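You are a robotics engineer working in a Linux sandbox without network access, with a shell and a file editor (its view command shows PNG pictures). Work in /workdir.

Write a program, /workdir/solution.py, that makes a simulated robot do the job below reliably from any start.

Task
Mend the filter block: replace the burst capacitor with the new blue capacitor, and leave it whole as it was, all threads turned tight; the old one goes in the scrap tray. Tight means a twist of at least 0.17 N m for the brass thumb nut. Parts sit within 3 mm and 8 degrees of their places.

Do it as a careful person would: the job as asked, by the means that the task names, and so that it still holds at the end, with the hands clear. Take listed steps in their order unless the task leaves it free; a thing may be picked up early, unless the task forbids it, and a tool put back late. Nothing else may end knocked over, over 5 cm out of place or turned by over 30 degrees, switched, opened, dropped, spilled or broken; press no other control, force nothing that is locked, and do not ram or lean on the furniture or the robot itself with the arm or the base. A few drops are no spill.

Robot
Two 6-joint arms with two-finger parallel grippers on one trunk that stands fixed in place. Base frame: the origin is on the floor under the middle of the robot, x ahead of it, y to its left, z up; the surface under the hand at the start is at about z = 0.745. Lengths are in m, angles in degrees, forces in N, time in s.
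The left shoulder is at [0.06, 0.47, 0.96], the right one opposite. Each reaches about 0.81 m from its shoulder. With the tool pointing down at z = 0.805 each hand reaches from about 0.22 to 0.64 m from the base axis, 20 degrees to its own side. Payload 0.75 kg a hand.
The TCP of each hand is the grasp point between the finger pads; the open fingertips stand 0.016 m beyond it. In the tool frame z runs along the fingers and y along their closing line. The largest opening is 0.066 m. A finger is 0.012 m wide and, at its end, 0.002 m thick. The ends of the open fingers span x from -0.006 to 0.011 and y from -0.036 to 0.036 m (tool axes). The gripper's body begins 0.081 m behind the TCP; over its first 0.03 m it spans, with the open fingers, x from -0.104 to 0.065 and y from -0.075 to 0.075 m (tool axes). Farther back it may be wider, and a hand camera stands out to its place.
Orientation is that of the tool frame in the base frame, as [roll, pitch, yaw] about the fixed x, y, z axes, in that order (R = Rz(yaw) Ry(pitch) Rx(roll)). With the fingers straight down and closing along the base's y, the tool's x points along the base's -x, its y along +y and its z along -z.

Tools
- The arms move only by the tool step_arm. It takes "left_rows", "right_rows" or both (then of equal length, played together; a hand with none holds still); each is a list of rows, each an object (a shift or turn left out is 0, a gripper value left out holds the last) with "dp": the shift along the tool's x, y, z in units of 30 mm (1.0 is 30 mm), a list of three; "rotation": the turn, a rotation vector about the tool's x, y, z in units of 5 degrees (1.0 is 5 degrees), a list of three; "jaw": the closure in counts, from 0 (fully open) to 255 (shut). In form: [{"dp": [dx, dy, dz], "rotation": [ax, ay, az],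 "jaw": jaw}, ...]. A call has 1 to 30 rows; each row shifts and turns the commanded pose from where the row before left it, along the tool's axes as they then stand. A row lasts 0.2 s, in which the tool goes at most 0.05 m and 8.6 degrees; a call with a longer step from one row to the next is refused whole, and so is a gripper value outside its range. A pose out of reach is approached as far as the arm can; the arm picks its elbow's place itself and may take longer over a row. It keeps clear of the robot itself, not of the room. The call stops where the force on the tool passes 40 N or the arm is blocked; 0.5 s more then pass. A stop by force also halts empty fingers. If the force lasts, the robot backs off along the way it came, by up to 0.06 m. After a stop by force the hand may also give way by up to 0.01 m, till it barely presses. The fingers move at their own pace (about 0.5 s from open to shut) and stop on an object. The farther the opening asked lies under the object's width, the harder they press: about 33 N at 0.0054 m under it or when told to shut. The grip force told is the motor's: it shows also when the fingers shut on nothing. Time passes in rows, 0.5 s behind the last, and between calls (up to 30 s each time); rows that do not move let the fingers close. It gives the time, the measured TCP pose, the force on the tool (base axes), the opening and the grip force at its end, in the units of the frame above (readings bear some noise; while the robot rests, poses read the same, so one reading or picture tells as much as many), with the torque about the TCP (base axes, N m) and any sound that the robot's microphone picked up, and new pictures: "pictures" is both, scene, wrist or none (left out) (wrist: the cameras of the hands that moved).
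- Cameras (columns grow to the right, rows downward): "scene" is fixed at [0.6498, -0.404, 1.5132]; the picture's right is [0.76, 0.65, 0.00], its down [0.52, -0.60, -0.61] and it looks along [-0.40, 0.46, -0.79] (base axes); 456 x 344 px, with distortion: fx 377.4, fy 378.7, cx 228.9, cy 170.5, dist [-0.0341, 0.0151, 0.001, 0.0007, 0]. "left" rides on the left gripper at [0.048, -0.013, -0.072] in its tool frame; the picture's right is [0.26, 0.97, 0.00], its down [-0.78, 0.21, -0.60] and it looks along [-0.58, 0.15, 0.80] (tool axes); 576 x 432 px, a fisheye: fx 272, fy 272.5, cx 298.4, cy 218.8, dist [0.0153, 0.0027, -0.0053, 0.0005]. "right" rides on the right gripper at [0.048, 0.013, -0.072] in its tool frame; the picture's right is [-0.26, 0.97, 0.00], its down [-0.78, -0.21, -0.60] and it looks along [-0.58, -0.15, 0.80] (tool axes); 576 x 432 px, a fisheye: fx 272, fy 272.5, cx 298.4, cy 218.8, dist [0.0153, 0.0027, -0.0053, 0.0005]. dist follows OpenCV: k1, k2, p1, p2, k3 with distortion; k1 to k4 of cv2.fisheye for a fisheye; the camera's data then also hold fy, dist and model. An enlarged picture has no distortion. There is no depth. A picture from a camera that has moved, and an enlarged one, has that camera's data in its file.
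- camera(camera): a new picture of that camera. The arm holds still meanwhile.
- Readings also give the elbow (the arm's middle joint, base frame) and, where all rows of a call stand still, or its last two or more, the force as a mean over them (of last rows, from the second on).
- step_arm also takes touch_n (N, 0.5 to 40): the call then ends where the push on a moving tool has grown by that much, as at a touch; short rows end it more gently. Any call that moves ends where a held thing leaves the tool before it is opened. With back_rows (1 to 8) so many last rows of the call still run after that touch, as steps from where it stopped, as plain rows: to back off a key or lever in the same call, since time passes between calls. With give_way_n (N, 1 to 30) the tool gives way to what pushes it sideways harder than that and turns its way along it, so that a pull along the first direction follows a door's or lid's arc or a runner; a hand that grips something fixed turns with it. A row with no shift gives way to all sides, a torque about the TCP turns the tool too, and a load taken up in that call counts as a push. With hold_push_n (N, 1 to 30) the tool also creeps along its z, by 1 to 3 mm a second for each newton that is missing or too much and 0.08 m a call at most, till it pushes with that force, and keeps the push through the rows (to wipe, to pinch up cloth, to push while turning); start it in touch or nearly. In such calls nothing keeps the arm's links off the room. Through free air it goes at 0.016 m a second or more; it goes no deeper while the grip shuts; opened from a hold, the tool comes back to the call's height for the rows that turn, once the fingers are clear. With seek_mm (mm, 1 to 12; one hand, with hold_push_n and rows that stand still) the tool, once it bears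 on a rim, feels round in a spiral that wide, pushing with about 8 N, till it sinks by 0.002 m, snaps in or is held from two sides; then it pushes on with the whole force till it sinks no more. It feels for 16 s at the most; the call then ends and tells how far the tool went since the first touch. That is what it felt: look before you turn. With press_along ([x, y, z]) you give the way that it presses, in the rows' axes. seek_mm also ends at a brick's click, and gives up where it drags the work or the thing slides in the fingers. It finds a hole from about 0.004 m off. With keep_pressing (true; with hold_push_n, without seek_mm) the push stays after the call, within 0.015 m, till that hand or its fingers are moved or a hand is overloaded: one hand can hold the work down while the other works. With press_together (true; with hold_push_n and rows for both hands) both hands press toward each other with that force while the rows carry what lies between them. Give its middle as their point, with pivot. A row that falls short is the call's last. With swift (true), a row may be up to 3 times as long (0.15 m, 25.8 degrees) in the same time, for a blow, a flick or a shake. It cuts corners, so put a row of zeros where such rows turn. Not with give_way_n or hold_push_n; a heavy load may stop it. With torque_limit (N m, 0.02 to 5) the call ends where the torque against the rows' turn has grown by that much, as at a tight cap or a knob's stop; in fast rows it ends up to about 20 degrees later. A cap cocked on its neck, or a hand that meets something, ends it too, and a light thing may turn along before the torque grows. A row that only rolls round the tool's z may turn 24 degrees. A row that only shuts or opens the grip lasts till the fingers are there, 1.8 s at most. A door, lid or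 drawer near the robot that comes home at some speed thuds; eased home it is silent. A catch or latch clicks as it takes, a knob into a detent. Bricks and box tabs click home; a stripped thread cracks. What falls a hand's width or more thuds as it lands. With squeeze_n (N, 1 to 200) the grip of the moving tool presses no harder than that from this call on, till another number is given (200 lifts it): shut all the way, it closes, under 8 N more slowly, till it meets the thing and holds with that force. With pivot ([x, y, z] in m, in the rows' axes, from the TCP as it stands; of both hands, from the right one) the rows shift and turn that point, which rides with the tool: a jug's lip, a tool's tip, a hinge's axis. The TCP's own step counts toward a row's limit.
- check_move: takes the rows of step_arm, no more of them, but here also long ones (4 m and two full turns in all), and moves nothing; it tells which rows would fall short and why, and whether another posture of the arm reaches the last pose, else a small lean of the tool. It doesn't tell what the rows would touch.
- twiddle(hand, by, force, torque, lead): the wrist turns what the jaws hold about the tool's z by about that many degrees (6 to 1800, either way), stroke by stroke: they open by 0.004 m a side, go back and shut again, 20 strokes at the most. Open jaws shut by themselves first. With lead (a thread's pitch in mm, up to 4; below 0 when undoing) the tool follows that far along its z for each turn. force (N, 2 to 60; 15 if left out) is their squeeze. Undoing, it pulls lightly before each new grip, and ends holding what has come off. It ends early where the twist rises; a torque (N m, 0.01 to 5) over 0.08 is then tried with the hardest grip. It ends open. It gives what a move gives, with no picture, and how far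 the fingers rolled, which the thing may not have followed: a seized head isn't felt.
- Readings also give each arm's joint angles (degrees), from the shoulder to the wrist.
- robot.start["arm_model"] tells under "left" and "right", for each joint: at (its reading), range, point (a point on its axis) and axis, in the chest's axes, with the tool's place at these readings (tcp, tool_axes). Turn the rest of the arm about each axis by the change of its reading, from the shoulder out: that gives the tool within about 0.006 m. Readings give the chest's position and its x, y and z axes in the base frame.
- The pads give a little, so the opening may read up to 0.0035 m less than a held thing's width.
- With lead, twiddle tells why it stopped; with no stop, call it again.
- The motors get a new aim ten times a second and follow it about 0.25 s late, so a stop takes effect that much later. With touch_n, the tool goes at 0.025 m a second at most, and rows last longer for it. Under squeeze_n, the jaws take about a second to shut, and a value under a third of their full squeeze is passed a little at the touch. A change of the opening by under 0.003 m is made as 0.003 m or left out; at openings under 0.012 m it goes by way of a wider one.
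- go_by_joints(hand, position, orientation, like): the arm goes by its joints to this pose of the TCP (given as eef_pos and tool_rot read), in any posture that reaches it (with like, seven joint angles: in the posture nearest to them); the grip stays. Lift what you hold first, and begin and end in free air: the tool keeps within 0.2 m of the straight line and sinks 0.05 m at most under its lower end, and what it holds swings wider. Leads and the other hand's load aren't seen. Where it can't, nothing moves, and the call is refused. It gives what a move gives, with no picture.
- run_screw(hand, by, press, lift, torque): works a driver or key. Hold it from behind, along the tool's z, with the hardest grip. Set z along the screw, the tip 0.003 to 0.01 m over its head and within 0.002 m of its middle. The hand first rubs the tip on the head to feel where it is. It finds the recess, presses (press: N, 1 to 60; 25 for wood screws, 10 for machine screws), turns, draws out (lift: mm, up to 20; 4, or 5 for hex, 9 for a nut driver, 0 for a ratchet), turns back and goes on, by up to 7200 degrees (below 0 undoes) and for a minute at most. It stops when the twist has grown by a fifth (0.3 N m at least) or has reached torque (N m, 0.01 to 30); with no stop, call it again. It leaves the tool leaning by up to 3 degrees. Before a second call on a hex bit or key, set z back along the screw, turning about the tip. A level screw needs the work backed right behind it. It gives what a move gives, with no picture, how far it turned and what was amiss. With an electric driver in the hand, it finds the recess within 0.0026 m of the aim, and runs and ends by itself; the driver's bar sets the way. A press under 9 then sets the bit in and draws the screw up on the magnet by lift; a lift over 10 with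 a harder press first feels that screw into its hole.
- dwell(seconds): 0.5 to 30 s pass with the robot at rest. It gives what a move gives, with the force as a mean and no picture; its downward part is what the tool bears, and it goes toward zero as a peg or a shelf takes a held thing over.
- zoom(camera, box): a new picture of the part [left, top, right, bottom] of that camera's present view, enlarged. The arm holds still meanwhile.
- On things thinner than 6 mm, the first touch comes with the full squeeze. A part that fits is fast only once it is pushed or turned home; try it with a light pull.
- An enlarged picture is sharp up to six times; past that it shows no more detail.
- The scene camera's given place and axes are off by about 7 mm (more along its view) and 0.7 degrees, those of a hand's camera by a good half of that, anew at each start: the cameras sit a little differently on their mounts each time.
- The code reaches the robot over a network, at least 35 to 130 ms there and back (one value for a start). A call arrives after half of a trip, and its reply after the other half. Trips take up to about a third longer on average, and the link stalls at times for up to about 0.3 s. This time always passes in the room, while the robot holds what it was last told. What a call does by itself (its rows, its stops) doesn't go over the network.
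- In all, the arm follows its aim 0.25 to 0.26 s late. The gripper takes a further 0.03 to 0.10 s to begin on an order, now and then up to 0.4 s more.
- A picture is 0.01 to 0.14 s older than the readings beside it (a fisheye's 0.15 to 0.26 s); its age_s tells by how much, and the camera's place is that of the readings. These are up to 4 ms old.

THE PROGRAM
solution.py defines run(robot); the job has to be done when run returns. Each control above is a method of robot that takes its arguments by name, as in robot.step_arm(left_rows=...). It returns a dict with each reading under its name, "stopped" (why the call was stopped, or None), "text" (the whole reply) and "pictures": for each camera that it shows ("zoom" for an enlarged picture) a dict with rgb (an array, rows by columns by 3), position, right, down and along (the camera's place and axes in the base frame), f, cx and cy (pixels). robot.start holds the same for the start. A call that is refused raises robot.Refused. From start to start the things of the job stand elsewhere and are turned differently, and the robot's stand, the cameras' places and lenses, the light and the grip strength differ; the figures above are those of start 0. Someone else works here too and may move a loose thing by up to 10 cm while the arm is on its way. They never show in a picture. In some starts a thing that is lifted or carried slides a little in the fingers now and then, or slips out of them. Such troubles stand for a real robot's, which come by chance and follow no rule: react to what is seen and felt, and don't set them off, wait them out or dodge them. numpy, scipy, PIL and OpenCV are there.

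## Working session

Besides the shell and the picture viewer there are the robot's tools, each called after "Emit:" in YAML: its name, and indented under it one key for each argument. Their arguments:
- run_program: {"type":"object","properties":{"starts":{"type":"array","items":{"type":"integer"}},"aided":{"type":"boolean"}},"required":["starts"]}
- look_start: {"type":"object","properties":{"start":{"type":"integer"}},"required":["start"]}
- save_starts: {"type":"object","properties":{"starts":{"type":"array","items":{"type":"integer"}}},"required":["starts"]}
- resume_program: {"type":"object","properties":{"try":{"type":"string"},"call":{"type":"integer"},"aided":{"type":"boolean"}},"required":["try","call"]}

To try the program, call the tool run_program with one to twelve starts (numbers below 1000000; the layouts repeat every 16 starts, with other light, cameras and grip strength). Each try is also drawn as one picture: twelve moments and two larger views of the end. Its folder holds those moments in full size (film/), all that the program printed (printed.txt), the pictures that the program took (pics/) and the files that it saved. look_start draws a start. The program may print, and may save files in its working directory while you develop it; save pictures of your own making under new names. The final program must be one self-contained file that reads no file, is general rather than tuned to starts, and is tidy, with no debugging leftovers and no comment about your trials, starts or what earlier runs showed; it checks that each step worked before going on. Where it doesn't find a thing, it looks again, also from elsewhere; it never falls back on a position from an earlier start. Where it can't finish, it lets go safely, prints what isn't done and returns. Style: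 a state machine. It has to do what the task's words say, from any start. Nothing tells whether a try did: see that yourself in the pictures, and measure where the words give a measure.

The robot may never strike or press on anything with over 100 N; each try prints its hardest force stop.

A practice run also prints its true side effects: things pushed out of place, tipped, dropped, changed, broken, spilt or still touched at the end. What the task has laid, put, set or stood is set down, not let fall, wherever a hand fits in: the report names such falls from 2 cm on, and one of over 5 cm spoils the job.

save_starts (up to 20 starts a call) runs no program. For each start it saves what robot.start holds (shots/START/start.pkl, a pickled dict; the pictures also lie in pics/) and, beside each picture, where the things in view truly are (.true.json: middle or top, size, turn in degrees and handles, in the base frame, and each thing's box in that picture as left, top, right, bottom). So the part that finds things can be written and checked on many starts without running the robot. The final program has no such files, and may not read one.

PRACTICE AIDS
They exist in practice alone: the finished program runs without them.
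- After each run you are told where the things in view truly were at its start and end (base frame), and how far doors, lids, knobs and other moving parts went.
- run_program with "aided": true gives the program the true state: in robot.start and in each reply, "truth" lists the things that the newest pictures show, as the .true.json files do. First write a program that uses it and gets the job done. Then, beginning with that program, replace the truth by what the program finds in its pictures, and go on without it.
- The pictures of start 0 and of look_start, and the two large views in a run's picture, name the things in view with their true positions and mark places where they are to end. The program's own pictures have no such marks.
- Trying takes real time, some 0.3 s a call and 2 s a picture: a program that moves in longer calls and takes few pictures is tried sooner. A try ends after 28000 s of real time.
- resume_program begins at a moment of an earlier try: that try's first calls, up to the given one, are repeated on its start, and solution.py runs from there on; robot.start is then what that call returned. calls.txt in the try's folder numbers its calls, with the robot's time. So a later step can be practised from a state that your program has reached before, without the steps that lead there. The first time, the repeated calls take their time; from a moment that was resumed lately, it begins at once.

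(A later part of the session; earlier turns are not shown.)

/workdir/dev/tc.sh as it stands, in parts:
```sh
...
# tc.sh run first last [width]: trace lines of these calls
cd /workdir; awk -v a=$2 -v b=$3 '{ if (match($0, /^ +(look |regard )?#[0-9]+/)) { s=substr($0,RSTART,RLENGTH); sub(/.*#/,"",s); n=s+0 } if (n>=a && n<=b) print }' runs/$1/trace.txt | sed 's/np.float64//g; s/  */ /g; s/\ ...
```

Emit:
run_program:
  starts: [66,67,68,71,72,74,76,77,78,79,80,81]
  aided: true

```text
start 66: the program ran to its end; ended at 924 s after 497 calls; force stops 0; side effects: none; picture: runs/040_start66/film.png
truly, at the start (base frame, m): grey filter cover middle [0.375, 0.03, 0.8], turned -90.0 degrees; blue capacitor middle [0.387, 0.226, 0.768], turned -55.0 degrees; brass thumb nut middle [0.375, 0.094, 0.823], turned -90.0 degrees; brass thumb nut middle [0.375, -0.034, 0.823], turned -90.0 degrees; scrap tray top [0.398, -0.195, 0.761], turned -90.0 degrees; scrap tray middle [0.398, -0.195, 0.769], turned -90.0 degrees; filter block middle [0.403, 0.03, 0.793], turned -90.0 degrees; filter board middle [0.388, 0.03, 0.761], turned -90.0 degrees; speaker plug middle [0.528, -0.17, 0.752], turned -177.0 degrees; dummy load middle [0.607, -0.09, 0.781], turned -90.0 degrees; blackened fuse middle [0.537, 0.215, 0.779], turned -90.0 degrees; spare preamp valve middle [0.585, 0.245, 0.798], turned -90.0 degrees; speaker lead middle [0.574, -0.315, 0.748]
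truly, at the end (base frame, m): grey filter cover middle [0.375, 0.028, 0.8], turned -90.0 degrees; brass thumb nut middle [0.374, 0.093, 0.823], turned -175.0 degrees; brass thumb nut middle [0.374, -0.035, 0.823], turned 156.0 degrees; burst capacitor middle [0.417, -0.209, 0.772], turned -60.0 degrees; scrap tray top [0.398, -0.195, 0.761], turned -90.0 degrees; scrap tray middle [0.398, -0.195, 0.769], turned -90.0 degrees; spare rectifier valve middle [0.58, 0.36, 0.815], turned -90.0 degrees; spare power valve middle [0.58, 0.42, 0.817], turned -90.0 degrees; blackened fuse middle [0.537, 0.215, 0.779], turned -90.0 degrees; valve rack middle [0.565, 0.3, 0.756], turned -90.0 degrees; spare preamp valve middle [0.585, 0.245, 0.798], turned -90.0 degrees; speaker lead middle [0.574, -0.315, 0.748]; speaker plug middle [0.528, -0.17, 0.752], turned -177.0 degrees; glass beaker middle [0.63, 0.505, 0.8], turned -90.0 degrees; filter block middle [0.402, 0.029, 0.793], turned -90.0 degrees; filter board middle [0.388, 0.03, 0.761], turned -90.0 degrees
truly, parts that move: test button slides from 0 (shut) to 2 (open) mm: -0 at the start, -0 to -0 on the way, -0 at the end; valve type knob turns from -50 (shut) to 100 (open) degrees: -0 at the start, -0 to -0 on the way, -0 at the end; bench outlet switch turns from -12 (shut) to 12 (open) degrees: -12 at the start, -12 to -12 on the way, -12 at the end
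scrap_old: the right hand was stopped: the held thing left the tool
check_tray: the burst capacitor is not in the scrap tray
seat_cover: the left hand was stopped: the held thing left the tool
seat_nut: the left hand was stopped: the held thing left the tool
tighten_nut: the fingers did not close on the left nut

start 67: the program ran to its end; ended at 765 s after 471 calls; force stops 0; side effects: ht burst was dropped, not set down; picture: runs/040_start67/film.png
truly, at the start (base frame, m): grey filter cover middle [0.425, 0.08, 0.8], turned -90.0 degrees; blue capacitor middle [0.344, 0.152, 0.768], turned -86.0 degrees; brass thumb nut middle [0.425, 0.144, 0.823], turned -90.0 degrees; brass thumb nut middle [0.425, 0.016, 0.823], turned -90.0 degrees; scrap tray top [0.448, -0.145, 0.761], turned -90.0 degrees; filter block middle [0.453, 0.08, 0.793], turned -90.0 degrees; filter board middle [0.438, 0.08, 0.761], turned -90.0 degrees; blackened fuse middle [0.587, 0.265, 0.779], turned -90.0 degrees; scrap tray middle [0.448, -0.145, 0.769], turned -90.0 degrees; spare preamp valve middle [0.635, 0.295, 0.798], turned -90.0 degrees; spare rectifier valve middle [0.63, 0.41, 0.815], turned -90.0 degrees; valve rack middle [0.615, 0.35, 0.756], turned -90.0 degrees; spare power valve middle [0.63, 0.47, 0.817], turned -90.0 degrees
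truly, at the end (base frame, m): grey filter cover middle [0.388, 0.3, 0.775], turned -90.0 degrees; blue capacitor middle [0.425, 0.119, 0.797], turned -90.0 degrees; blue capacitor middle [0.344, 0.152, 0.768], turned -86.0 degrees; blue capacitor middle [0.424, 0.043, 0.797], turned -90.0 degrees; brass thumb nut middle [0.348, 0.1, 0.762], turned 174.0 degrees; brass thumb nut middle [0.345, 0.053, 0.762], turned 173.0 degrees; burst capacitor middle [0.409, -0.068, 0.768], turned -27.0 degrees; scrap tray top [0.448, -0.146, 0.761], turned -90.0 degrees; scrap tray middle [0.448, -0.146, 0.769], turned -90.0 degrees; glass fuse middle [0.587, 0.31, 0.779], turned -90.0 degrees; spare rectifier valve middle [0.63, 0.41, 0.815], turned -90.0 degrees; blackened fuse middle [0.587, 0.265, 0.779], turned -90.0 degrees; valve rack middle [0.615, 0.35, 0.756], turned -90.0 degrees; spare preamp valve middle [0.635, 0.295, 0.798], turned -90.0 degrees; filter block middle [0.453, 0.081, 0.793], turned -90.0 degrees; speaker lead middle [0.624, -0.265, 0.748]
truly, parts that move: test button slides from 0 (shut) to 2 (open) mm: -0 at the start, -0 to -0 on the way, -0 at the end; valve type knob turns from -50 (shut) to 100 (open) degrees: -0 at the start, -0 to -0 on the way, -0 at the end; bench outlet switch turns from -12 (shut) to 12 (open) degrees: -12 at the start, -12 to -12 on the way, -12 at the end
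scrap_old: the left hand was stopped: the held thing left the tool
check_tray: the burst capacitor is nowhere to be seen
check_tray: the burst capacitor is nowhere to be seen
check_tray: the burst capacitor is nowhere to be seen
check_tray: the burst capacitor is nowhere to be seen
check_tray: the burst capacitor is nowhere to be seen
check_tray: the burst capacitor is nowhere to be seen
Not done: the burst capacitor is not in the scrap tray
Not done: the new capacitor is not in its clips
Not done: the cover is not on the block
Not done: the left nut is not tight
Not done: the right nut is not tight

start 68: the program ran to its end; ended at 312 s after 107 calls; force stops 0; side effects: ht nut0 on the floor; picture: runs/040_start68/film.png
truly, at the start (base frame, m): grey filter cover middle [0.425, -0.02, 0.8], turned -90.0 degrees; blue capacitor middle [0.411, 0.216, 0.768], turned 60.0 degrees; brass thumb nut middle [0.425, 0.044, 0.823], turned -90.0 degrees; brass thumb nut middle [0.425, -0.084, 0.823], turned -90.0 degrees; scrap tray top [0.448, -0.245, 0.761], turned -90.0 degrees; filter block middle [0.453, -0.02, 0.793], turned -90.0 degrees; scrap tray middle [0.448, -0.245, 0.769], turned -90.0 degrees; filter board middle [0.438, -0.02, 0.761], turned -90.0 degrees; speaker plug middle [0.578, -0.22, 0.752], turned -177.0 degrees; spare preamp valve middle [0.635, 0.195, 0.798], turned -90.0 degrees; spare rectifier valve middle [0.63, 0.31, 0.815], turned -90.0 degrees; dummy load middle [0.657, -0.14, 0.781], turned -90.0 degrees; valve rack middle [0.615, 0.25, 0.756], turned -90.0 degrees; spare power valve middle [0.63, 0.37, 0.817], turned -90.0 degrees
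truly, at the end (base frame, m): grey filter cover middle [0.425, -0.02, 0.8], turned -90.0 degrees; blue capacitor middle [0.411, 0.216, 0.768], turned 60.0 degrees; brass thumb nut middle [0.221, 0.201, 0.012], turned 141.0 degrees; brass thumb nut middle [0.425, -0.084, 0.823], turned -90.0 degrees; scrap tray top [0.448, -0.245, 0.761], turned -90.0 degrees; scrap tray middle [0.448, -0.245, 0.769], turned -90.0 degrees; spare power valve middle [0.63, 0.37, 0.817], turned -90.0 degrees; spare rectifier valve middle [0.63, 0.31, 0.815], turned -90.0 degrees; speaker plug middle [0.578, -0.22, 0.752], turned -177.0 degrees; speaker lead middle [0.624, -0.365, 0.748]; valve rack middle [0.615, 0.25, 0.756], turned -90.0 degrees; spare preamp valve middle [0.635, 0.195, 0.798], turned -90.0 degrees
truly, parts that move: test button slides from 0 (shut) to 2 (open) mm: -0 at the start, -0 to -0 on the way, -0 at the end; valve type knob turns from -50 (shut) to 100 (open) degrees: -0 at the start, -0 to -0 on the way, -0 at the end; bench outlet switch turns from -12 (shut) to 12 (open) degrees: -12 at the start, -12 to -12 on the way, -12 at the end; valve tester switch turns from -12 (shut) to 12 (open) degrees: -12 at the start, -12 to -12 on the way, -12 at the end
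put_aside: the left hand was stopped: the held thing left the tool
put_aside: neither hand can take the left nut where it has to go
put_aside: neither hand can take the left nut where it has to go
put_aside: neither hand can take the left nut where it has to go
put_aside: neither hand can take the left nut where it has to go
put_aside: neither hand can take the left nut where it has to go
Not done: the burst capacitor is not in the scrap tray
Not done: the new capacitor is not in its clips
Not done: the left nut is not tight

start 71: the program ran to its end; ended at 1519 s after 779 calls; force stops 0; side effects: none; picture: runs/040_start71/film.png
truly, at the start (base frame, m): grey filter cover middle [0.375, -0.02, 0.8], turned -90.0 degrees; blue capacitor middle [0.356, 0.11, 0.768], turned 76.0 degrees; brass thumb nut middle [0.375, 0.044, 0.823], turned -90.0 degrees; brass thumb nut middle [0.375, -0.084, 0.823], turned -90.0 degrees; scrap tray top [0.398, -0.245, 0.761], turned -90.0 degrees; filter block middle [0.403, -0.02, 0.793], turned -90.0 degrees; filter board middle [0.388, -0.02, 0.761], turned -90.0 degrees; spare preamp valve middle [0.585, 0.195, 0.798], turned -90.0 degrees; scrap tray middle [0.398, -0.245, 0.769], turned -90.0 degrees; valve rack middle [0.565, 0.25, 0.756], turned -90.0 degrees; spare rectifier valve middle [0.58, 0.31, 0.815], turned -90.0 degrees; spare power valve middle [0.58, 0.37, 0.817], turned -90.0 degrees; dummy load middle [0.607, -0.14, 0.781], turned -90.0 degrees; speaker plug middle [0.528, -0.22, 0.752], turned -177.0 degrees; test button middle [0.717, 0.155, 0.822], slid to -0.0 (shut 0.0, open 0.002); bench outlet switch middle [0.709, 0.05, 0.784], turned to -12.0 degrees (shut -12.0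, open 12.0)
truly, at the end (base frame, m): grey filter cover middle [0.374, -0.019, 0.8], turned -89.0 degrees; brass thumb nut middle [0.355, 0.141, 0.762], turned -84.0 degrees; brass thumb nut middle [0.296, -0.041, 0.762], turned 144.0 degrees; burst capacitor middle [0.419, -0.262, 0.772], turned -60.0 degrees; scrap tray top [0.397, -0.245, 0.761], turned -90.0 degrees; scrap tray middle [0.397, -0.245, 0.769], turned -90.0 degrees; spare power valve middle [0.58, 0.37, 0.817], turned -90.0 degrees; spare rectifier valve middle [0.58, 0.31, 0.815], turned -90.0 degrees; speaker plug middle [0.528, -0.22, 0.752], turned -177.0 degrees; speaker lead middle [0.574, -0.365, 0.748]; glass fuse middle [0.537, 0.21, 0.779], turned -90.0 degrees; valve rack middle [0.565, 0.25, 0.756], turned -90.0 degrees; blackened fuse middle [0.537, 0.165, 0.779], turned -90.0 degrees; glass beaker middle [0.63, 0.455, 0.8], turned -90.0 degrees; spare preamp valve middle [0.585, 0.195, 0.798], turned -90.0 degrees; amplifier cord middle [0.661, -0.378, 0.768]
truly, parts that move: test button slides from 0 (shut) to 2 (open) mm: -0 at the start, -0 to -0 on the way, -0 at the end; bench outlet switch turns from -12 (shut) to 12 (open) degrees: -12 at the start, -12 to -12 on the way, -12 at the end; valve type knob turns from -50 (shut) to 100 (open) degrees: -0 at the start, -0 to -0 on the way, -0 at the end
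put_aside: the left hand was stopped: the held thing left the tool
seat_new: the left hand was stopped: the held thing left the tool
tighten_nut: the left nut does not get tight
tighten_nut: the left nut does not get tight
tighten_nut: the fingers met something beside the left nut
tighten_nut: the left nut does not get tight
tighten_nut: the left nut does not get tight
tighten_nut: the left nut does not get tight
Not done: the left nut is not tight
Not done: the right nut is not tight

start 72: the program ran to its end; ended at 1718 s after 888 calls; force stops 0; side effects: ht burst was dropped, not set down; picture: runs/040_start72/film.png
truly, at the start (base frame, m): grey filter cover middle [0.375, 0.03, 0.8], turned -90.0 degrees; blue capacitor middle [0.293, 0.071, 0.768], turned -38.0 degrees; brass thumb nut middle [0.375, 0.094, 0.823], turned -90.0 degrees; brass thumb nut middle [0.375, -0.034, 0.823], turned -90.0 degrees; scrap tray top [0.398, -0.195, 0.761], turned -90.0 degrees; scrap tray middle [0.398, -0.195, 0.769], turned -90.0 degrees; filter block middle [0.403, 0.03, 0.793], turned -90.0 degrees; filter board middle [0.388, 0.03, 0.761], turned -90.0 degrees; speaker plug middle [0.528, -0.17, 0.752], turned -177.0 degrees; dummy load middle [0.608, -0.09, 0.781], turned -90.0 degrees; blackened fuse middle [0.537, 0.215, 0.779], turned -90.0 degrees; speaker lead middle [0.574, -0.315, 0.748]; glass fuse middle [0.537, 0.26, 0.779], turned -90.0 degrees; spare preamp valve middle [0.585, 0.245, 0.798], turned -90.0 degrees
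truly, at the end (base frame, m): grey filter cover middle [0.374, 0.031, 0.8], turned -89.0 degrees; brass thumb nut middle [0.351, 0.191, 0.762], turned 142.0 degrees; brass thumb nut middle [0.295, 0.009, 0.762], turned 142.0 degrees; burst capacitor middle [0.419, -0.212, 0.772], turned -58.0 degrees; scrap tray top [0.398, -0.195, 0.761], turned -90.0 degrees; scrap tray middle [0.398, -0.195, 0.769], turned -90.0 degrees; spare rectifier valve middle [0.58, 0.36, 0.815], turned -90.0 degrees; glass fuse middle [0.537, 0.26, 0.779], turned -90.0 degrees; blackened fuse middle [0.537, 0.215, 0.779], turned -90.0 degrees; valve rack middle [0.565, 0.3, 0.756], turned -90.0 degrees; speaker lead middle [0.574, -0.315, 0.748]; spare preamp valve middle [0.585, 0.245, 0.798], turned -90.0 degrees; speaker plug middle [0.528, -0.17, 0.752], turned -177.0 degrees; amplifier cord middle [0.661, -0.328, 0.768]; filter block middle [0.402, 0.03, 0.793], turned -90.0 degrees; filter board middle [0.388, 0.03, 0.761], turned -90.0 degrees
truly, parts that move: bench outlet switch turns from -12 (shut) to 12 (open) degrees: -12 at the start, -12 to -12 on the way, -12 at the end; test button slides from 0 (shut) to 2 (open) mm: -0 at the start, -0 to -0 on the way, -0 at the end; valve tester switch turns from -12 (shut) to 12 (open) degrees: -12 at the start, -12 to -12 on the way, -12 at the end
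put_aside: the left hand was stopped: the held thing left the tool
scrap_old: the right hand was stopped: the held thing left the tool
seat_nut: the left hand was stopped: the held thing left the tool
tighten_nut: the left nut does not get tight
tighten_nut: the left nut does not get tight
tighten_nut: the left nut does not get tight
tighten_nut: the left nut does not get tight
tighten_nut: the left nut does not get tight
tighten_nut: the left nut does not get tight
Not done: the left nut is not tight
Not done: the right nut is not tight

start 74: the program ran to its end; ended at 414 s after 210 calls; force stops 0; side effects: none; picture: runs/040_start74/film.png
truly, at the start (base frame, m): grey filter cover middle [0.425, 0.13, 0.8], turned -90.0 degrees; blue capacitor middle [0.411, 0.294, 0.768], turned -63.0 degrees; brass thumb nut middle [0.425, 0.194, 0.823], turned -90.0 degrees; brass thumb nut middle [0.425, 0.066, 0.823], turned -90.0 degrees; scrap tray top [0.448, -0.095, 0.761], turned -90.0 degrees; scrap tray middle [0.448, -0.095, 0.769], turned -90.0 degrees; filter block middle [0.453, 0.13, 0.793], turned -90.0 degrees; filter board middle [0.438, 0.13, 0.761], turned -90.0 degrees; spare rectifier valve middle [0.63, 0.46, 0.815], turned -90.0 degrees; spare preamp valve middle [0.635, 0.345, 0.798], turned -90.0 degrees; spare power valve middle [0.63, 0.52, 0.817], turned -90.0 degrees; speaker plug middle [0.578, -0.07, 0.752], turned -177.0 degrees; valve rack middle [0.615, 0.4, 0.756], turned -90.0 degrees; dummy load middle [0.658, 0.01, 0.781], turned -90.0 degrees; valve type knob middle [0.761, 0.42, 0.829], turned to -0.0 degrees (shut -50.0, open 100.0); speaker lead middle [0.624, -0.215, 0.748]
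truly, at the end (base frame, m): grey filter cover middle [0.425, 0.38, 0.775], turned 0.0 degrees; blue capacitor middle [0.424, 0.168, 0.797], turned -90.0 degrees; blue capacitor middle [0.411, 0.294, 0.768], turned -63.0 degrees; blue capacitor middle [0.424, 0.092, 0.797], turned -90.0 degrees; brass thumb nut middle [0.344, 0.278, 0.762], turned 172.0 degrees; brass thumb nut middle [0.346, 0.111, 0.762], turned 172.0 degrees; burst capacitor middle [0.426, 0.08, 0.815], turned 91.0 degrees; scrap tray top [0.448, -0.095, 0.761], turned -90.0 degrees; blackened fuse middle [0.587, 0.315, 0.779], turned -90.0 degrees; filter block middle [0.452, 0.13, 0.793], turned -90.0 degrees; filter board middle [0.438, 0.13, 0.761], turned -90.0 degrees; spare rectifier valve middle [0.63, 0.46, 0.815], turned -90.0 degrees; spare preamp valve middle [0.635, 0.345, 0.798], turned -90.0 degrees; valve rack middle [0.615, 0.4, 0.756], turned -90.0 degrees; spare power valve middle [0.63, 0.52, 0.817], turned -90.0 degrees; scrap tray middle [0.448, -0.095, 0.769], turned -90.0 degrees
truly, parts that move: valve type knob turns from -50 (shut) to 100 (open) degrees: -0 at the start, -0 to -0 on the way, -0 at the end; test button slides from 0 (shut) to 2 (open) mm: -0 at the start, -0 to -0 on the way, -0 at the end; valve tester switch turns from -12 (shut) to 12 (open) degrees: -12 at the start, -12 to -12 on the way, -12 at the end; bench outlet switch turns from -12 (shut) to 12 (open) degrees: -12 at the start, -12 to -12 on the way, -12 at the end
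put_aside: the left hand was stopped: the held thing left the tool
scrap_old: the left hand was stopped: the held thing left the tool
check_tray: the burst capacitor is not in the scrap tray
scrap_old: neither hand can take the burst capacitor where it has to go
scrap_old: neither hand can take the burst capacitor where it has to go
scrap_old: neither hand can take the burst capacitor where it has to go
scrap_old: neither hand can take the burst capacitor where it has to go
scrap_old: neither hand can take the burst capacitor where it has to go
Not done: the burst capacitor is not in the scrap tray
Not done: the new capacitor is not in its clips
Not done: the cover is not on the block
Not done: the left nut is not tight
Not done: the right nut is not tight

start 76: the program ran to its end; ended at 816 s after 442 calls; force stops 0; side effects: none; picture: runs/040_start76/film.png
truly, at the start (base frame, m): grey filter cover middle [0.375, -0.02, 0.8], turned -90.0 degrees; blue capacitor middle [0.339, 0.173, 0.768], turned 1.0 degrees; brass thumb nut middle [0.375, 0.044, 0.823], turned -90.0 degrees; brass thumb nut middle [0.375, -0.084, 0.823], turned -90.0 degrees; scrap tray top [0.398, -0.245, 0.761], turned -90.0 degrees; scrap tray middle [0.398, -0.245, 0.769], turned -90.0 degrees; filter block middle [0.403, -0.02, 0.793], turned -90.0 degrees; filter board middle [0.388, -0.02, 0.761], turned -90.0 degrees; spare preamp valve middle [0.585, 0.195, 0.798], turned -90.0 degrees; spare rectifier valve middle [0.58, 0.31, 0.815], turned -90.0 degrees; speaker plug middle [0.528, -0.22, 0.752], turned -177.0 degrees; valve rack middle [0.565, 0.25, 0.756], turned -90.0 degrees; dummy load middle [0.608, -0.14, 0.781], turned -90.0 degrees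; spare power valve middle [0.58, 0.37, 0.817], turned -90.0 degrees; speaker lead middle [0.574, -0.365, 0.748]; test button middle [0.717, 0.155, 0.822], slid to -0.0 (shut 0.0, open 0.002)
truly, at the end (base frame, m): grey filter cover middle [0.374, -0.019, 0.8], turned -90.0 degrees; brass thumb nut middle [0.374, 0.044, 0.823], turned 28.0 degrees; brass thumb nut middle [0.374, -0.084, 0.823], turned -68.0 degrees; burst capacitor middle [0.415, -0.255, 0.772], turned -59.0 degrees; scrap tray top [0.398, -0.245, 0.761], turned -90.0 degrees; scrap tray middle [0.398, -0.245, 0.769], turned -90.0 degrees; spare rectifier valve middle [0.58, 0.31, 0.815], turned -90.0 degrees; speaker plug middle [0.528, -0.22, 0.752], turned -177.0 degrees; speaker lead middle [0.574, -0.365, 0.748]; valve rack middle [0.565, 0.25, 0.756], turned -90.0 degrees; amplifier cord middle [0.661, -0.378, 0.768]; filter block middle [0.402, -0.02, 0.793], turned -90.0 degrees; paint brush middle [0.57, 0.64, 0.753], turned -82.0 degrees; filter board middle [0.388, -0.02, 0.761], turned -90.0 degrees; dummy load middle [0.608, -0.14, 0.781], turned -90.0 degrees
truly, parts that move: test button slides from 0 (shut) to 2 (open) mm: -0 at the start, -0 to -0 on the way, -0 at the end; valve type knob turns from -50 (shut) to 100 (open) degrees: -0 at the start, -0 to -0 on the way, -0 at the end; bench outlet switch turns from -12 (shut) to 12 (open) degrees: -12 at the start, -12 to -12 on the way, -12 at the end
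put_aside: the left hand was stopped: the held thing left the tool
put_aside: the right hand was stopped: the held thing left the tool
scrap_old: the right hand was stopped: the held thing left the tool
check_tray: the burst capacitor is not in the scrap tray

start 77: the program ran to its end; ended at 773 s after 395 calls; force stops 1, the hardest at 40 N; side effects: none; picture: runs/040_start77/film.png
truly, at the start (base frame, m): grey filter cover middle [0.425, 0.03, 0.8], turned -90.0 degrees; blue capacitor middle [0.347, 0.036, 0.768], turned -103.0 degrees; brass thumb nut middle [0.425, 0.094, 0.823], turned -90.0 degrees; brass thumb nut middle [0.425, -0.034, 0.823], turned -90.0 degrees; scrap tray top [0.448, -0.195, 0.761], turned -90.0 degrees; filter block middle [0.453, 0.03, 0.793], turned -90.0 degrees; filter board middle [0.438, 0.03, 0.761], turned -90.0 degrees; blackened fuse middle [0.587, 0.215, 0.779], turned -90.0 degrees; scrap tray middle [0.448, -0.195, 0.769], turned -90.0 degrees; spare preamp valve middle [0.635, 0.245, 0.798], turned -90.0 degrees; spare rectifier valve middle [0.63, 0.36, 0.815], turned -90.0 degrees; valve rack middle [0.615, 0.3, 0.756], turned -90.0 degrees
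truly, at the end (base frame, m): grey filter cover middle [0.425, 0.029, 0.8], turned -90.0 degrees; brass thumb nut middle [0.424, 0.093, 0.823], turned 128.0 degrees; brass thumb nut middle [0.424, -0.035, 0.823], turned 122.0 degrees; burst capacitor middle [0.466, -0.208, 0.772], turned 121.0 degrees; scrap tray top [0.448, -0.195, 0.761], turned -90.0 degrees; scrap tray middle [0.448, -0.195, 0.769], turned -90.0 degrees; spare rectifier valve middle [0.63, 0.36, 0.815], turned -90.0 degrees; glass fuse middle [0.587, 0.26, 0.779], turned -90.0 degrees; blackened fuse middle [0.587, 0.215, 0.779], turned -90.0 degrees; valve rack middle [0.615, 0.3, 0.756], turned -90.0 degrees; speaker lead middle [0.624, -0.315, 0.748]; spare preamp valve middle [0.635, 0.245, 0.798], turned -90.0 degrees; speaker plug middle [0.578, -0.17, 0.752], turned -177.0 degrees; filter block middle [0.452, 0.029, 0.793], turned -90.0 degrees
truly, parts that move: test button slides from 0 (shut) to 2 (open) mm: -0 at the start, -0 to -0 on the way, -0 at the end; valve type knob turns from -50 (shut) to 100 (open) degrees: -0 at the start, -0 to -0 on the way, -0 at the end; bench outlet switch turns from -12 (shut) to 12 (open) degrees: -12 at the start, -12 to -12 on the way, -12 at the end; valve tester switch turns from -12 (shut) to 12 (open) degrees: -12 at the start, -12 to -12 on the way, -12 at the end
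put_aside: the right hand was stopped: the held thing left the tool
seat_nut: the right hand was stopped: the held thing left the tool

start 78: the program ran to its end; ended at 785 s after 442 calls; force stops 0; side effects: none; picture: runs/040_start78/film.png
truly, at the start (base frame, m): grey filter cover middle [0.425, 0.03, 0.8], turned -90.0 degrees; blue capacitor middle [0.404, 0.181, 0.768], turned -11.0 degrees; brass thumb nut middle [0.425, 0.094, 0.823], turned -90.0 degrees; brass thumb nut middle [0.425, -0.034, 0.823], turned -90.0 degrees; scrap tray top [0.448, -0.195, 0.761], turned -90.0 degrees; scrap tray middle [0.448, -0.195, 0.769], turned -90.0 degrees; filter block middle [0.453, 0.03, 0.793], turned -90.0 degrees; filter board middle [0.438, 0.03, 0.761], turned -90.0 degrees; spare preamp valve middle [0.635, 0.245, 0.798], turned -90.0 degrees
truly, at the end (base frame, m): grey filter cover middle [0.416, 0.283, 0.775], turned -1.0 degrees; blue capacitor middle [0.424, 0.067, 0.797], turned -90.0 degrees; blue capacitor middle [0.424, -0.009, 0.797], turned -90.0 degrees; brass thumb nut middle [0.346, 0.185, 0.762], turned -145.0 degrees; brass thumb nut middle [0.346, 0.009, 0.762], turned -10.0 degrees; burst capacitor middle [0.466, -0.213, 0.772], turned 119.0 degrees; scrap tray top [0.448, -0.195, 0.761], turned -90.0 degrees; scrap tray middle [0.448, -0.195, 0.769], turned -90.0 degrees; spare power valve middle [0.63, 0.42, 0.817], turned -90.0 degrees; spare rectifier valve middle [0.63, 0.36, 0.815], turned -90.0 degrees; glass fuse middle [0.587, 0.26, 0.779], turned -90.0 degrees; blackened fuse middle [0.587, 0.215, 0.779], turned -90.0 degrees; valve rack middle [0.615, 0.3, 0.756], turned -90.0 degrees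; speaker lead middle [0.624, -0.315, 0.748]; spare preamp valve middle [0.635, 0.245, 0.798], turned -90.0 degrees; speaker plug middle [0.578, -0.17, 0.752], turned -177.0 degrees
truly, parts that move: test button slides from 0 (shut) to 2 (open) mm: -0 at the start, -0 to -0 on the way, -0 at the end; valve type knob turns from -50 (shut) to 100 (open) degrees: -0 at the start, -0 to -0 on the way, -0 at the end; bench outlet switch turns from -12 (shut) to 12 (open) degrees: -12 at the start, -12 to -12 on the way, -12 at the end
put_aside: the left hand was stopped: the held thing left the tool
put_aside: the right hand was stopped: the held thing left the tool
seat_new: the new capacitor is nowhere to be seen
seat_new: the new capacitor is nowhere to be seen
seat_new: the new capacitor is nowhere to be seen
seat_new: the new capacitor is nowhere to be seen
seat_new: the new capacitor is nowhere to be seen
seat_new: the new capacitor is nowhere to be seen
Not done: the new capacitor is not in its clips
Not done: the cover is not on the block
Not done: the left nut is not tight
Not done: the right nut is not tight

start 79: the program ran to its end; ended at 557 s after 285 calls; force stops 0; side effects: none; picture: runs/040_start79/film.png
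truly, at the start (base frame, m): grey filter cover middle [0.325, 0.03, 0.8], turned -90.0 degrees; blue capacitor middle [0.399, 0.248, 0.768], turned -138.0 degrees; brass thumb nut middle [0.325, 0.094, 0.823], turned -90.0 degrees; brass thumb nut middle [0.325, -0.034, 0.823], turned -90.0 degrees; scrap tray top [0.348, -0.195, 0.761], turned -90.0 degrees; scrap tray middle [0.348, -0.195, 0.769], turned -90.0 degrees; blackened fuse middle [0.487, 0.215, 0.779], turned -90.0 degrees; glass fuse middle [0.487, 0.26, 0.779], turned -90.0 degrees; spare preamp valve middle [0.535, 0.245, 0.798], turned -90.0 degrees; filter block middle [0.353, 0.03, 0.793], turned -90.0 degrees; spare rectifier valve middle [0.53, 0.36, 0.815], turned -90.0 degrees; filter board middle [0.338, 0.03, 0.761], turned -90.0 degrees; speaker plug middle [0.478, -0.17, 0.752], turned -177.0 degrees; valve rack middle [0.515, 0.3, 0.756], turned -90.0 degrees; dummy load middle [0.558, -0.09, 0.781], turned -90.0 degrees; spare power valve middle [0.53, 0.42, 0.817], turned -90.0 degrees
truly, at the end (base frame, m): grey filter cover middle [0.325, 0.029, 0.8], turned -90.0 degrees; brass thumb nut middle [0.212, 0.078, 0.751], turned -19.0 degrees; brass thumb nut middle [0.246, 0.0, 0.762], turned -130.0 degrees; burst capacitor middle [0.369, -0.209, 0.772], turned -60.0 degrees; scrap tray top [0.348, -0.195, 0.761], turned -90.0 degrees; scrap tray middle [0.348, -0.195, 0.769], turned -90.0 degrees; spare power valve middle [0.53, 0.42, 0.817], turned -90.0 degrees; spare rectifier valve middle [0.53, 0.36, 0.815], turned -90.0 degrees; speaker lead middle [0.524, -0.315, 0.748]; valve rack middle [0.515, 0.3, 0.756], turned -90.0 degrees; spare preamp valve middle [0.535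, 0.245, 0.798], turned -90.0 degrees; speaker plug middle [0.478, -0.17, 0.752], turned -177.0 degrees; glass beaker middle [0.58, 0.505, 0.8], turned -90.0 degrees; amplifier cord middle [0.611, -0.328, 0.768]; valve type knob middle [0.661, 0.32, 0.829], turned to -0.0 degrees (shut -50.0, open 100.0); filter block middle [0.352, 0.029, 0.793], turned -90.0 degrees
truly, parts that move: valve tester switch turns from -12 (shut) to 12 (open) degrees: -12 at the start, -12 to -12 on the way, -12 at the end; bench outlet switch turns from -12 (shut) to 12 (open) degrees: -12 at the start, -12 to -12 on the way, -12 at the end; valve type knob turns from -50 (shut) to 100 (open) degrees: -0 at the start, -0 to -0 on the way, -0 at the end; rectifier retainer turns from 0 (shut) to 14 (open) degrees: -0 at the start, -0 to -0 on the way, -0 at the end; test button slides from 0 (shut) to 2 (open) mm: -0 at the start, -0 to -0 on the way, -0 at the end
put_aside: the left hand was stopped: the held thing left the tool
put_aside: the right hand was stopped: the held thing left the tool
seat_nut: the left hand was stopped: the held thing left the tool
seat_nut: neither hand can take the left nut where it has to go
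seat_nut: neither hand can take the left nut where it has to go
seat_nut: neither hand can take the left nut where it has to go
seat_nut: neither hand can take the left nut where it has to go
seat_nut: neither hand can take the left nut where it has to go
Not done: the left nut is not tight
Not done: the right nut is not tight

start 80: the program ran to its end; ended at 435 s after 206 calls; force stops 0; side effects: ht nut0 on the floor; picture: runs/040_start80/film.png
truly, at the start (base frame, m): grey filter cover middle [0.375, 0.03, 0.8], turned -90.0 degrees; blue capacitor middle [0.472, 0.245, 0.768], turned 171.0 degrees; brass thumb nut middle [0.375, 0.094, 0.823], turned -90.0 degrees; brass thumb nut middle [0.375, -0.034, 0.823], turned -90.0 degrees; scrap tray top [0.398, -0.195, 0.761], turned -90.0 degrees; scrap tray middle [0.398, -0.195, 0.769], turned -90.0 degrees; filter block middle [0.403, 0.03, 0.793], turned -90.0 degrees; spare preamp valve middle [0.585, 0.245, 0.798], turned -90.0 degrees; filter board middle [0.388, 0.03, 0.761], turned -90.0 degrees; spare rectifier valve middle [0.58, 0.36, 0.815], turned -90.0 degrees; speaker plug middle [0.528, -0.17, 0.752], turned -177.0 degrees; valve rack middle [0.565, 0.3, 0.756], turned -90.0 degrees; spare power valve middle [0.58, 0.42, 0.817], turned -90.0 degrees; dummy load middle [0.607, -0.09, 0.781], turned -90.0 degrees; test button middle [0.717, 0.205, 0.822], slid to -0.0 (shut 0.0, open 0.002); valve type knob middle [0.711, 0.32, 0.829], turned to -0.0 degrees (shut -50.0, open 100.0)
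truly, at the end (base frame, m): grey filter cover middle [0.375, 0.029, 0.8], turned -90.0 degrees; blue capacitor middle [0.472, 0.245, 0.768], turned 171.0 degrees; brass thumb nut middle [0.375, -0.035, 0.823], turned -90.0 degrees; scrap tray top [0.398, -0.195, 0.761], turned -90.0 degrees; scrap tray middle [0.398, -0.195, 0.769], turned -90.0 degrees; spare rectifier valve middle [0.58, 0.36, 0.815], turned -90.0 degrees; valve rack middle [0.565, 0.3, 0.756], turned -90.0 degrees; speaker lead middle [0.574, -0.315, 0.748]; spare preamp valve middle [0.585, 0.245, 0.798], turned -90.0 degrees; speaker plug middle [0.528, -0.17, 0.752], turned -177.0 degrees; glass beaker middle [0.63, 0.505, 0.8], turned -90.0 degrees; amplifier cord middle [0.661, -0.328, 0.768]; filter block middle [0.403, 0.029, 0.793], turned -90.0 degrees; filter board middle [0.388, 0.03, 0.761], turned -90.0 degrees
truly, parts that move: test button slides from 0 (shut) to 2 (open) mm: -0 at the start, -0 to -0 on the way, -0 at the end; valve type knob turns from -50 (shut) to 100 (open) degrees: -0 at the start, -0 to -0 on the way, -0 at the end; bench outlet switch turns from -12 (shut) to 12 (open) degrees: -12 at the start, -12 to -12 on the way, -12 at the end; valve tester switch turns from -12 (shut) to 12 (open) degrees: -12 at the start, -12 to -12 on the way, -12 at the end
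put_aside: the left hand was stopped: the held thing left the tool
put_aside: the fingers did not close on the left nut
put_aside: the left nut is nowhere to be seen
put_aside: the left nut does not stay in sight
put_aside: the fingers did not close on the left nut
put_aside: neither hand can take the left nut where it has to go
Not done: the burst capacitor is not in the scrap tray
Not done: the new capacitor is not in its clips
Not done: the left nut is not tight

start 81: the program ran to its end; ended at 224 s after 78 calls; force stops 0; side effects: none; picture: runs/040_start81/film.png
truly, at the start (base frame, m): grey filter cover middle [0.475, 0.13, 0.8], turned -90.0 degrees; blue capacitor middle [0.514, 0.366, 0.768], turned -54.0 degrees; brass thumb nut middle [0.475, 0.194, 0.823], turned -90.0 degrees; brass thumb nut middle [0.475, 0.066, 0.823], turned -90.0 degrees; scrap tray top [0.498, -0.095, 0.761], turned -90.0 degrees; scrap tray middle [0.498, -0.095, 0.769], turned -90.0 degrees; filter block middle [0.503, 0.13, 0.793], turned -90.0 degrees; filter board middle [0.488, 0.13, 0.761], turned -90.0 degrees; spare preamp valve middle [0.685, 0.345, 0.798], turned -90.0 degrees; spare rectifier valve middle [0.68, 0.46, 0.815], turned -90.0 degrees; valve rack middle [0.665, 0.4, 0.756], turned -90.0 degrees; spare power valve middle [0.68, 0.52, 0.817], turned -90.0 degrees; speaker plug middle [0.628, -0.07, 0.752], turned -177.0 degrees
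truly, at the end (base frame, m): grey filter cover middle [0.475, 0.13, 0.8], turned -90.0 degrees; blue capacitor middle [0.514, 0.366, 0.768], turned -54.0 degrees; brass thumb nut middle [0.399, 0.158, 0.769], turned -30.0 degrees; brass thumb nut middle [0.475, 0.066, 0.823], turned -90.0 degrees; scrap tray top [0.498, -0.095, 0.761], turned -90.0 degrees; filter block middle [0.503, 0.13, 0.793], turned -90.0 degrees; filter board middle [0.488, 0.13, 0.761], turned -90.0 degrees; scrap tray middle [0.498, -0.095, 0.769], turned -90.0 degrees; spare rectifier valve middle [0.68, 0.46, 0.815], turned -90.0 degrees; valve rack middle [0.665, 0.4, 0.756], turned -90.0 degrees; spare preamp valve middle [0.685, 0.345, 0.798], turned -90.0 degrees; spare power valve middle [0.68, 0.52, 0.817], turned -90.0 degrees
truly, parts that move: test button slides from 0 (shut) to 2 (open) mm: -0 at the start, -0 to -0 on the way, -0 at the end; valve type knob turns from -50 (shut) to 100 (open) degrees: -0 at the start, -0 to -0 on the way, -0 at the end; bench outlet switch turns from -12 (shut) to 12 (open) degrees: -12 at the start, -12 to -12 on the way, -12 at the end
put_aside: the left hand was stopped: the held thing left the tool
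put_aside: neither hand can take the left nut where it has to go
put_aside: neither hand can take the left nut where it has to go
put_aside: neither hand can take the left nut where it has to go
put_aside: neither hand can take the left nut where it has to go
put_aside: neither hand can take the left nut where it has to go
Not done: the burst capacitor is not in the scrap tray
Not done: the new capacitor is not in its clips
Not done: the left nut is not tight
```

```bash
cd /workdir; for s in 68 71 72 77 78 79 80 81; do echo "== $s"; grep -E "FAULT|landed|examine|^>> " runs/040_start$s/trace.txt | sed 's/np.float64//g; s/  */ /g' | cut -c1-210 | awk '/examine/{n++; if(n>7) next} {print}' | head -18; done
```

```text
== 68
>> FAULT drop left nut 0 at [-3. 65. 33.]
 landed <brass t [-204, 221, -806] 141.0 90> <brass t [0, -64, 5] -90.0 0>
>> put_aside: the left hand was stopped: the held thing left the tool
 examine #56 left nut at [-1. 63. 0.] False share 0.32 of 65 2s <brass t [-204, 221, -806] 141.0 90> <brass t [0, -64, 5] -90.0 0>
 examine #57 left nut at [-4. 28. 0.] False share 0.29 of 65 2s <brass t [-204, 221, -806] 141.0 90> <brass t [0, -64, 5] -90.0 0>
 examine #58 left nut at [ -2. -18. 0.] False share 0.31 of 65 2s <brass t [-204, 221, -806] 141.0 90> <brass t [0, -64, 5] -90.0 0>
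 examine #59 left nut at [-4. 6. 0.] False share 0.29 of 65 2s <brass t [-204, 221, -806] 141.0 90> <brass t [0, -64, 5] -90.0 0>
 examine #63 left nut at [-1. 63. 0.] False share 0.17 of 56 1s <brass t [0, -64, 5] -90.0 0>
 examine #64 left nut at [-4. 22. 0.] False share 0.43 of 65 1s <brass t [0, -64, 5] -90.0 0>
 examine #65 left nut at [ -2. -22. 0.] False share 0.44 of 65 2s <brass t [0, -64, 5] -90.0 0>
>> put_aside: neither hand can take the left nut where it has to go
>> put_aside: neither hand can take the left nut where it has to go
>> put_aside: neither hand can take the left nut where it has to go
>> put_aside: neither hand can take the left nut where it has to go
>> put_aside: neither hand can take the left nut where it has to go
>> Not done: the burst capacitor is not in the scrap tray
>> Not done: the new capacitor is not in its clips
>> Not done: the left nut is not tight
== 71
 examine #5 new capacitor at [-20. 130. -50.] True share 0.66 of 15 1s [-19.37 131.15 -49.72] axis [-0.97 0.24 -0. ] <blue ca [-19, 130, -50] 76.0 9>
>> FAULT drop left nut 1 at [-13. 87. 34.]
 landed <brass t [2, 147, -56] -11.0 180> <brass t [0, -64, 5] -90.0 0>
>> put_aside: the left hand was stopped: the held thing left the tool
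 examine #56 left nut at [-12. 88. -38.] False share 0.41 of 65 2s <brass t [2, 147, -56] -11.0 180> <brass t [0, -64, 5] -90.0 0>
 examine #57 left nut at [-2. 28. 0.] False share 0.24 of 65 2s <brass t [2, 147, -56] -11.0 180> <brass t [0, -64, 5] -90.0 0>
 examine #58 left nut at [ 2. 148. -61.] True share 0.78 of 1 0s [ 2.08 148.13 -53.69] axis [-0.04 -0.02 1. ] <brass t [2, 147, -56] -11.0 180> <brass t [0, -64, 5] -90.0 0>
>> FAULT drop new capacitor 2 at [ 1. -1. 9.]
 landed <blue ca [0, 0, -21] -90.0 27>
>> seat_new: the left hand was stopped: the held thing left the tool
 examine #202 new capacitor at [ -0. -1. -12.] True share 0.77 of 1 0s [ 0.44 1.31 -19.79] axis [1. 0.01 0.01] <blue ca [0, 0, -21] -90.0 27>
 examine #206 new capacitor at [ 0. 1. -12.] True share 0.81 of 1 0s [ -0.44 0.67 -21.02] axis [1. 0.01 0. ] <blue ca [0, 0, -21] -90.0 27>
 examine #209 new capacitor at [ -0. 1. -12.] True share 0.78 of 1 0s [ -0.48 0.57 -21.12] axis [ 1. 0.01 -0. ] <blue ca [0, 0, -21] -90.0 27>
>> tighten_nut: the left nut does not get tight
>> tighten_nut: the left nut does not get tight
>> tighten_nut: the fingers met something beside the left nut
>> tighten_nut: the left nut does not get tight
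>> tighten_nut: the left nut does not get tight
== 72
 examine #5 new capacitor at [-84. 42. -50.] True share 0.56 of 15 1s [-82.59 39.22 -53.34] axis [ 0.64 0.77 -0.08] <blue ca [-82, 41, -50] -38.0 9>
>> FAULT drop cover 0 at [-0. 3. 64.]
 landed <grey fi [0, 2, -3] -90.0 0>
>> put_aside: the left hand was stopped: the held thing left the tool
 examine #135 cover at [ 2. 2. -2.] True share 0.87 of 1 0s [ 0.06 3.13 14.92] axis [-0.01 0. 1. ] <grey fi [0, 2, -3] -90.0 0>
 examine #138 cover at [ 0. 3. -2.] True share 0.93 of 1 0s [ 1.1 2.04 14.93] axis [-0. -0. 1.] <grey fi [0, 2, -3] -90.0 0>
 examine #141 cover at [ 1. 2. -2.] True share 0.91 of 1 0s [ 0.6 2.17 15.33] axis [ 0.01 -0.01 1. ] <grey fi [0, 2, -3] -90.0 0>
>> FAULT drop burst capacitor 2 at [ 42. -239. 40.]
 landed <burst c [45, -241, -46] -58.0 9>
>> scrap_old: the right hand was stopped: the held thing left the tool
>> FAULT drop left nut 1 at [ 4. 83. 24.]
 landed <brass t [-70, 195, -56] -29.0 180> <brass t [-78, -20, -56] 142.0 0>
>> seat_nut: the left hand was stopped: the held thing left the tool
 examine #256 left nut at [ 4. 82. -38.] False share 0.32 of 65 1s <brass t [-70, 195, -56] -29.0 180> <brass t [-78, -20, -56] 142.0 0>
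 examine #257 left nut at [-2. 28. 0.] False share 0.28 of 65 2s <brass t [-70, 195, -56] -29.0 180> <brass t [-78, -20, -56] 142.0 0>
 examine #258 left nut at [ -2. -18. 0.] False share 0.25 of 65 2s <brass t [-70, 195, -56] -29.0 180> <brass t [-78, -20, -56] 142.0 0>
>> tighten_nut: the left nut does not get tight
>> tighten_nut: the left nut does not get tight
== 77
>> FAULT drop right nut 0 at [ -1. -65. 33.]
 landed <brass t [40, 228, -56] 175.0 0> <brass t [0, -64, 11] -39.0 0>
>> put_aside: the right hand was stopped: the held thing left the tool
>> FAULT drop right nut 2 at [ 2. -63. 28.]
 landed <brass t [0, 64, 5] 128.0 0> <brass t [2, -62, 13] 102.0 30>
>> seat_nut: the right hand was stopped: the held thing left the tool
 examine #345 right nut at [ 1. -64. 0.] True share 0.76 of 2 0s [ 1.22 -62.03 14.12] axis [0.25 0.41 0.88] <brass t [0, 64, 5] 128.0 0> <brass t [2, -62, 13] 102.0 30>
== 78
>> FAULT drop left nut 0 at [-60. 131. 35.]
 landed <brass t [-62, 132, -56] -153.0 0> <brass t [0, -64, 5] -90.0 0>
>> put_aside: the left hand was stopped: the held thing left the tool
>> FAULT drop right nut 0 at [ -2. -66. 30.]
 landed <brass t [-78, 156, -56] -145.0 0> <brass t [-32, -130, -56] 20.0 0>
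>> put_aside: the right hand was stopped: the held thing left the tool
 examine #129 right nut at [ -1. -64. 0.] False share 0.26 of 65 2s <brass t [-78, 156, -56] -145.0 0> <brass t [-32, -130, -56] 20.0 0>
 examine #130 right nut at [ -2. -28. 0.] False share 0.24 of 65 3s <brass t [-78, 156, -56] -145.0 0> <brass t [-32, -130, -56] 20.0 0>
 examine #131 right nut at [-4. 20. 0.] False share 0.26 of 65 3s <brass t [-78, 156, -56] -145.0 0> <brass t [-32, -130, -56] 20.0 0>
 examine #132 right nut at [ -32. -132. -61.] True share 0.79 of 35 1s [ -32.22 -130.53 -50.98] axis [0.01 0.02 1. ] <brass t [-78, 156, -56] -145.0 0> <brass t [-32, -130, -56] 20.0 0>
 examine #205 new capacitor at [-21. 152. -50.] False share 0.00 of 15 0s <blue ca [13, 251, -50] -12.0 27>
 examine #206 new capacitor at [-22. 90. -26.] False share 0.31 of 15 0s <blue ca [13, 251, -50] -12.0 27>
 examine #207 new capacitor at [ 0. 90. -26.] False share 0.38 of 15 0s <blue ca [13, 251, -50] -12.0 27>
>> seat_new: the new capacitor is nowhere to be seen
>> seat_new: the new capacitor is nowhere to be seen
>> seat_new: the new capacitor is nowhere to be seen
>> seat_new: the new capacitor is nowhere to be seen
>> seat_new: the new capacitor is nowhere to be seen
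== 79
>> FAULT drop left nut 1 at [-74. 19. 17.]
 landed <brass t [-76, 19, -56] -142.0 0> <brass t [0, -64, 5] -90.0 0>
>> put_aside: the left hand was stopped: the held thing left the tool
>> FAULT drop right nut 1 at [-27. -52. 34.]
 landed <brass t [-78, 20, -56] -142.0 0> <brass t [-28, -51, 5] -102.0 0>
>> put_aside: the right hand was stopped: the held thing left the tool
 examine #129 right nut at [-29. -52. 0.] True share 0.78 of 1 0s [-27.4 -50.45 4.83] axis [ 0. -0. 1.] <brass t [-78, 20, -56] -142.0 0> <brass t [-28, -51, 5] -102.0 0>
>> FAULT drop left nut 1 at [-30. 46. 35.]
 landed <brass t [-112, 49, -67] -19.0 180> <brass t [-78, -29, -56] -130.0 0>
>> seat_nut: the left hand was stopped: the held thing left the tool
 examine #278 left nut at [-29. 46. -38.] True share 0.76 of 17 1s [-30.51 65.61 -27.19] axis [ 0.98 -0. 0.18] <brass t [-112, 49, -67] -19.0 180> <brass t [-78, -29, -56] -130.0 0>
>> seat_nut: neither hand can take the left nut where it has to go
>> seat_nut: neither hand can take the left nut where it has to go
>> seat_nut: neither hand can take the left nut where it has to go
>> seat_nut: neither hand can take the left nut where it has to go
>> seat_nut: neither hand can take the left nut where it has to go
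>> Not done: the left nut is not tight
>> Not done: the right nut is not tight
== 80
>> FAULT drop left nut 1 at [-28. 46. 34.]
 landed <brass t [-403, 292, -806] -28.0 90> <brass t [0, -64, 5] -90.0 0>
>> put_aside: the left hand was stopped: the held thing left the tool
 examine #60 left nut at [-29. 47. 0.] False share 0.34 of 65 1s <brass t [-403, 292, -806] -28.0 90> <brass t [0, -64, 5] -90.0 0>
 examine #61 left nut at [-2. 22. 0.] False share 0.34 of 65 1s <brass t [-403, 292, -806] -28.0 90> <brass t [0, -64, 5] -90.0 0>
 examine #62 left nut at [ -2. -24. 0.] True share 0.56 of 65 2s [-12.35 -19.78 18.22] axis [ 0.97 -0. 0.25] <brass t [-403, 292, -806] -28.0 90> <brass t [0, -64, 5] -90.0 0>
 examine #65 left nut at [-18. -20. 0.] True share 0.58 of 70 2s [-12.99 -22.65 29.05] axis [ 0.98 -0. 0.18] <brass t [-403, 292, -806] -28.0 90> <brass t [0, -64, 5] -90.0 0>
 examine #68 left nut at [-18. -23. 0.] True share 0.56 of 70 2s [ -8.44 -22.11 14.66] axis [ 1. -0. 0.04] <brass t [-403, 292, -806] -28.0 90> <brass t [0, -64, 5] -90.0 0>
 examine #71 left nut at [-14. -22. 0.] True share 0.64 of 70 2s [-13.84 -22.37 20.44] axis [0.95 0. 0.31] <brass t [-403, 292, -806] -28.0 90> <brass t [0, -64, 5] -90.0 0>
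 examine #74 left nut at [-19. -22. 0.] True share 0.64 of 70 2s [ -3.56 -21.89 27.53] axis [ 0.93 -0. 0.38] <brass t [-403, 292, -806] -28.0 90> <brass t [0, -64, 5] -90.0 0>
>> put_aside: the fingers did not close on the left nut
>> put_aside: the left nut is nowhere to be seen
>> put_aside: the left nut does not stay in sight
>> put_aside: the fingers did not close on the left nut
>> put_aside: neither hand can take the left nut where it has to go
>> Not done: the burst capacitor is not in the scrap tray
>> Not done: the new capacitor is not in its clips
>> Not done: the left nut is not tight
== 81
 examine #5 new capacitor at [ 44. 240. -50.] True share 0.89 of 1 0s [ 38.88 237.43 -49.55] axis [0.81 0.59 0.01] <blue ca [39, 236, -50] -54.0 9>
>> FAULT drop left nut 1 at [-34. 44. 34.]
 landed <brass t [-76, 28, -49] -30.0 90> <brass t [0, -64, 5] -90.0 0>
>> put_aside: the left hand was stopped: the held thing left the tool
 examine #62 left nut at [-35. 44. -38.] False share 0.38 of 65 1s <brass t [-76, 28, -49] -30.0 90> <brass t [0, -64, 5] -90.0 0>
 examine #63 left nut at [ -2. -24. 0.] False share 0.55 of 65 2s <brass t [-76, 28, -49] -30.0 90> <brass t [0, -64, 5] -90.0 0>
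 examine #64 left nut at [-2. 22. 0.] False share 0.38 of 65 2s <brass t [-76, 28, -49] -30.0 90> <brass t [0, -64, 5] -90.0 0>
 examine #65 left nut at [-76. 30. -61.] False share 0.42 of 65 2s <brass t [-76, 28, -49] -30.0 90> <brass t [0, -64, 5] -90.0 0>
 examine #68 left nut at [-35. 44. -38.] False share 0.07 of 65 2s <brass t [-76, 28, -49] -30.0 90> <brass t [0, -64, 5] -90.0 0>
 examine #69 left nut at [-2. 28. 0.] False share 0.28 of 65 2s <brass t [-76, 28, -49] -30.0 90> <brass t [0, -64, 5] -90.0 0>
>> put_aside: neither hand can take the left nut where it has to go
>> put_aside: neither hand can take the left nut where it has to go
>> put_aside: neither hand can take the left nut where it has to go
>> put_aside: neither hand can take the left nut where it has to go
>> put_aside: neither hand can take the left nut where it has to go
>> Not done: the burst capacitor is not in the scrap tray
>> Not done: the new capacitor is not in its clips
>> Not done: the left nut is not tight
```

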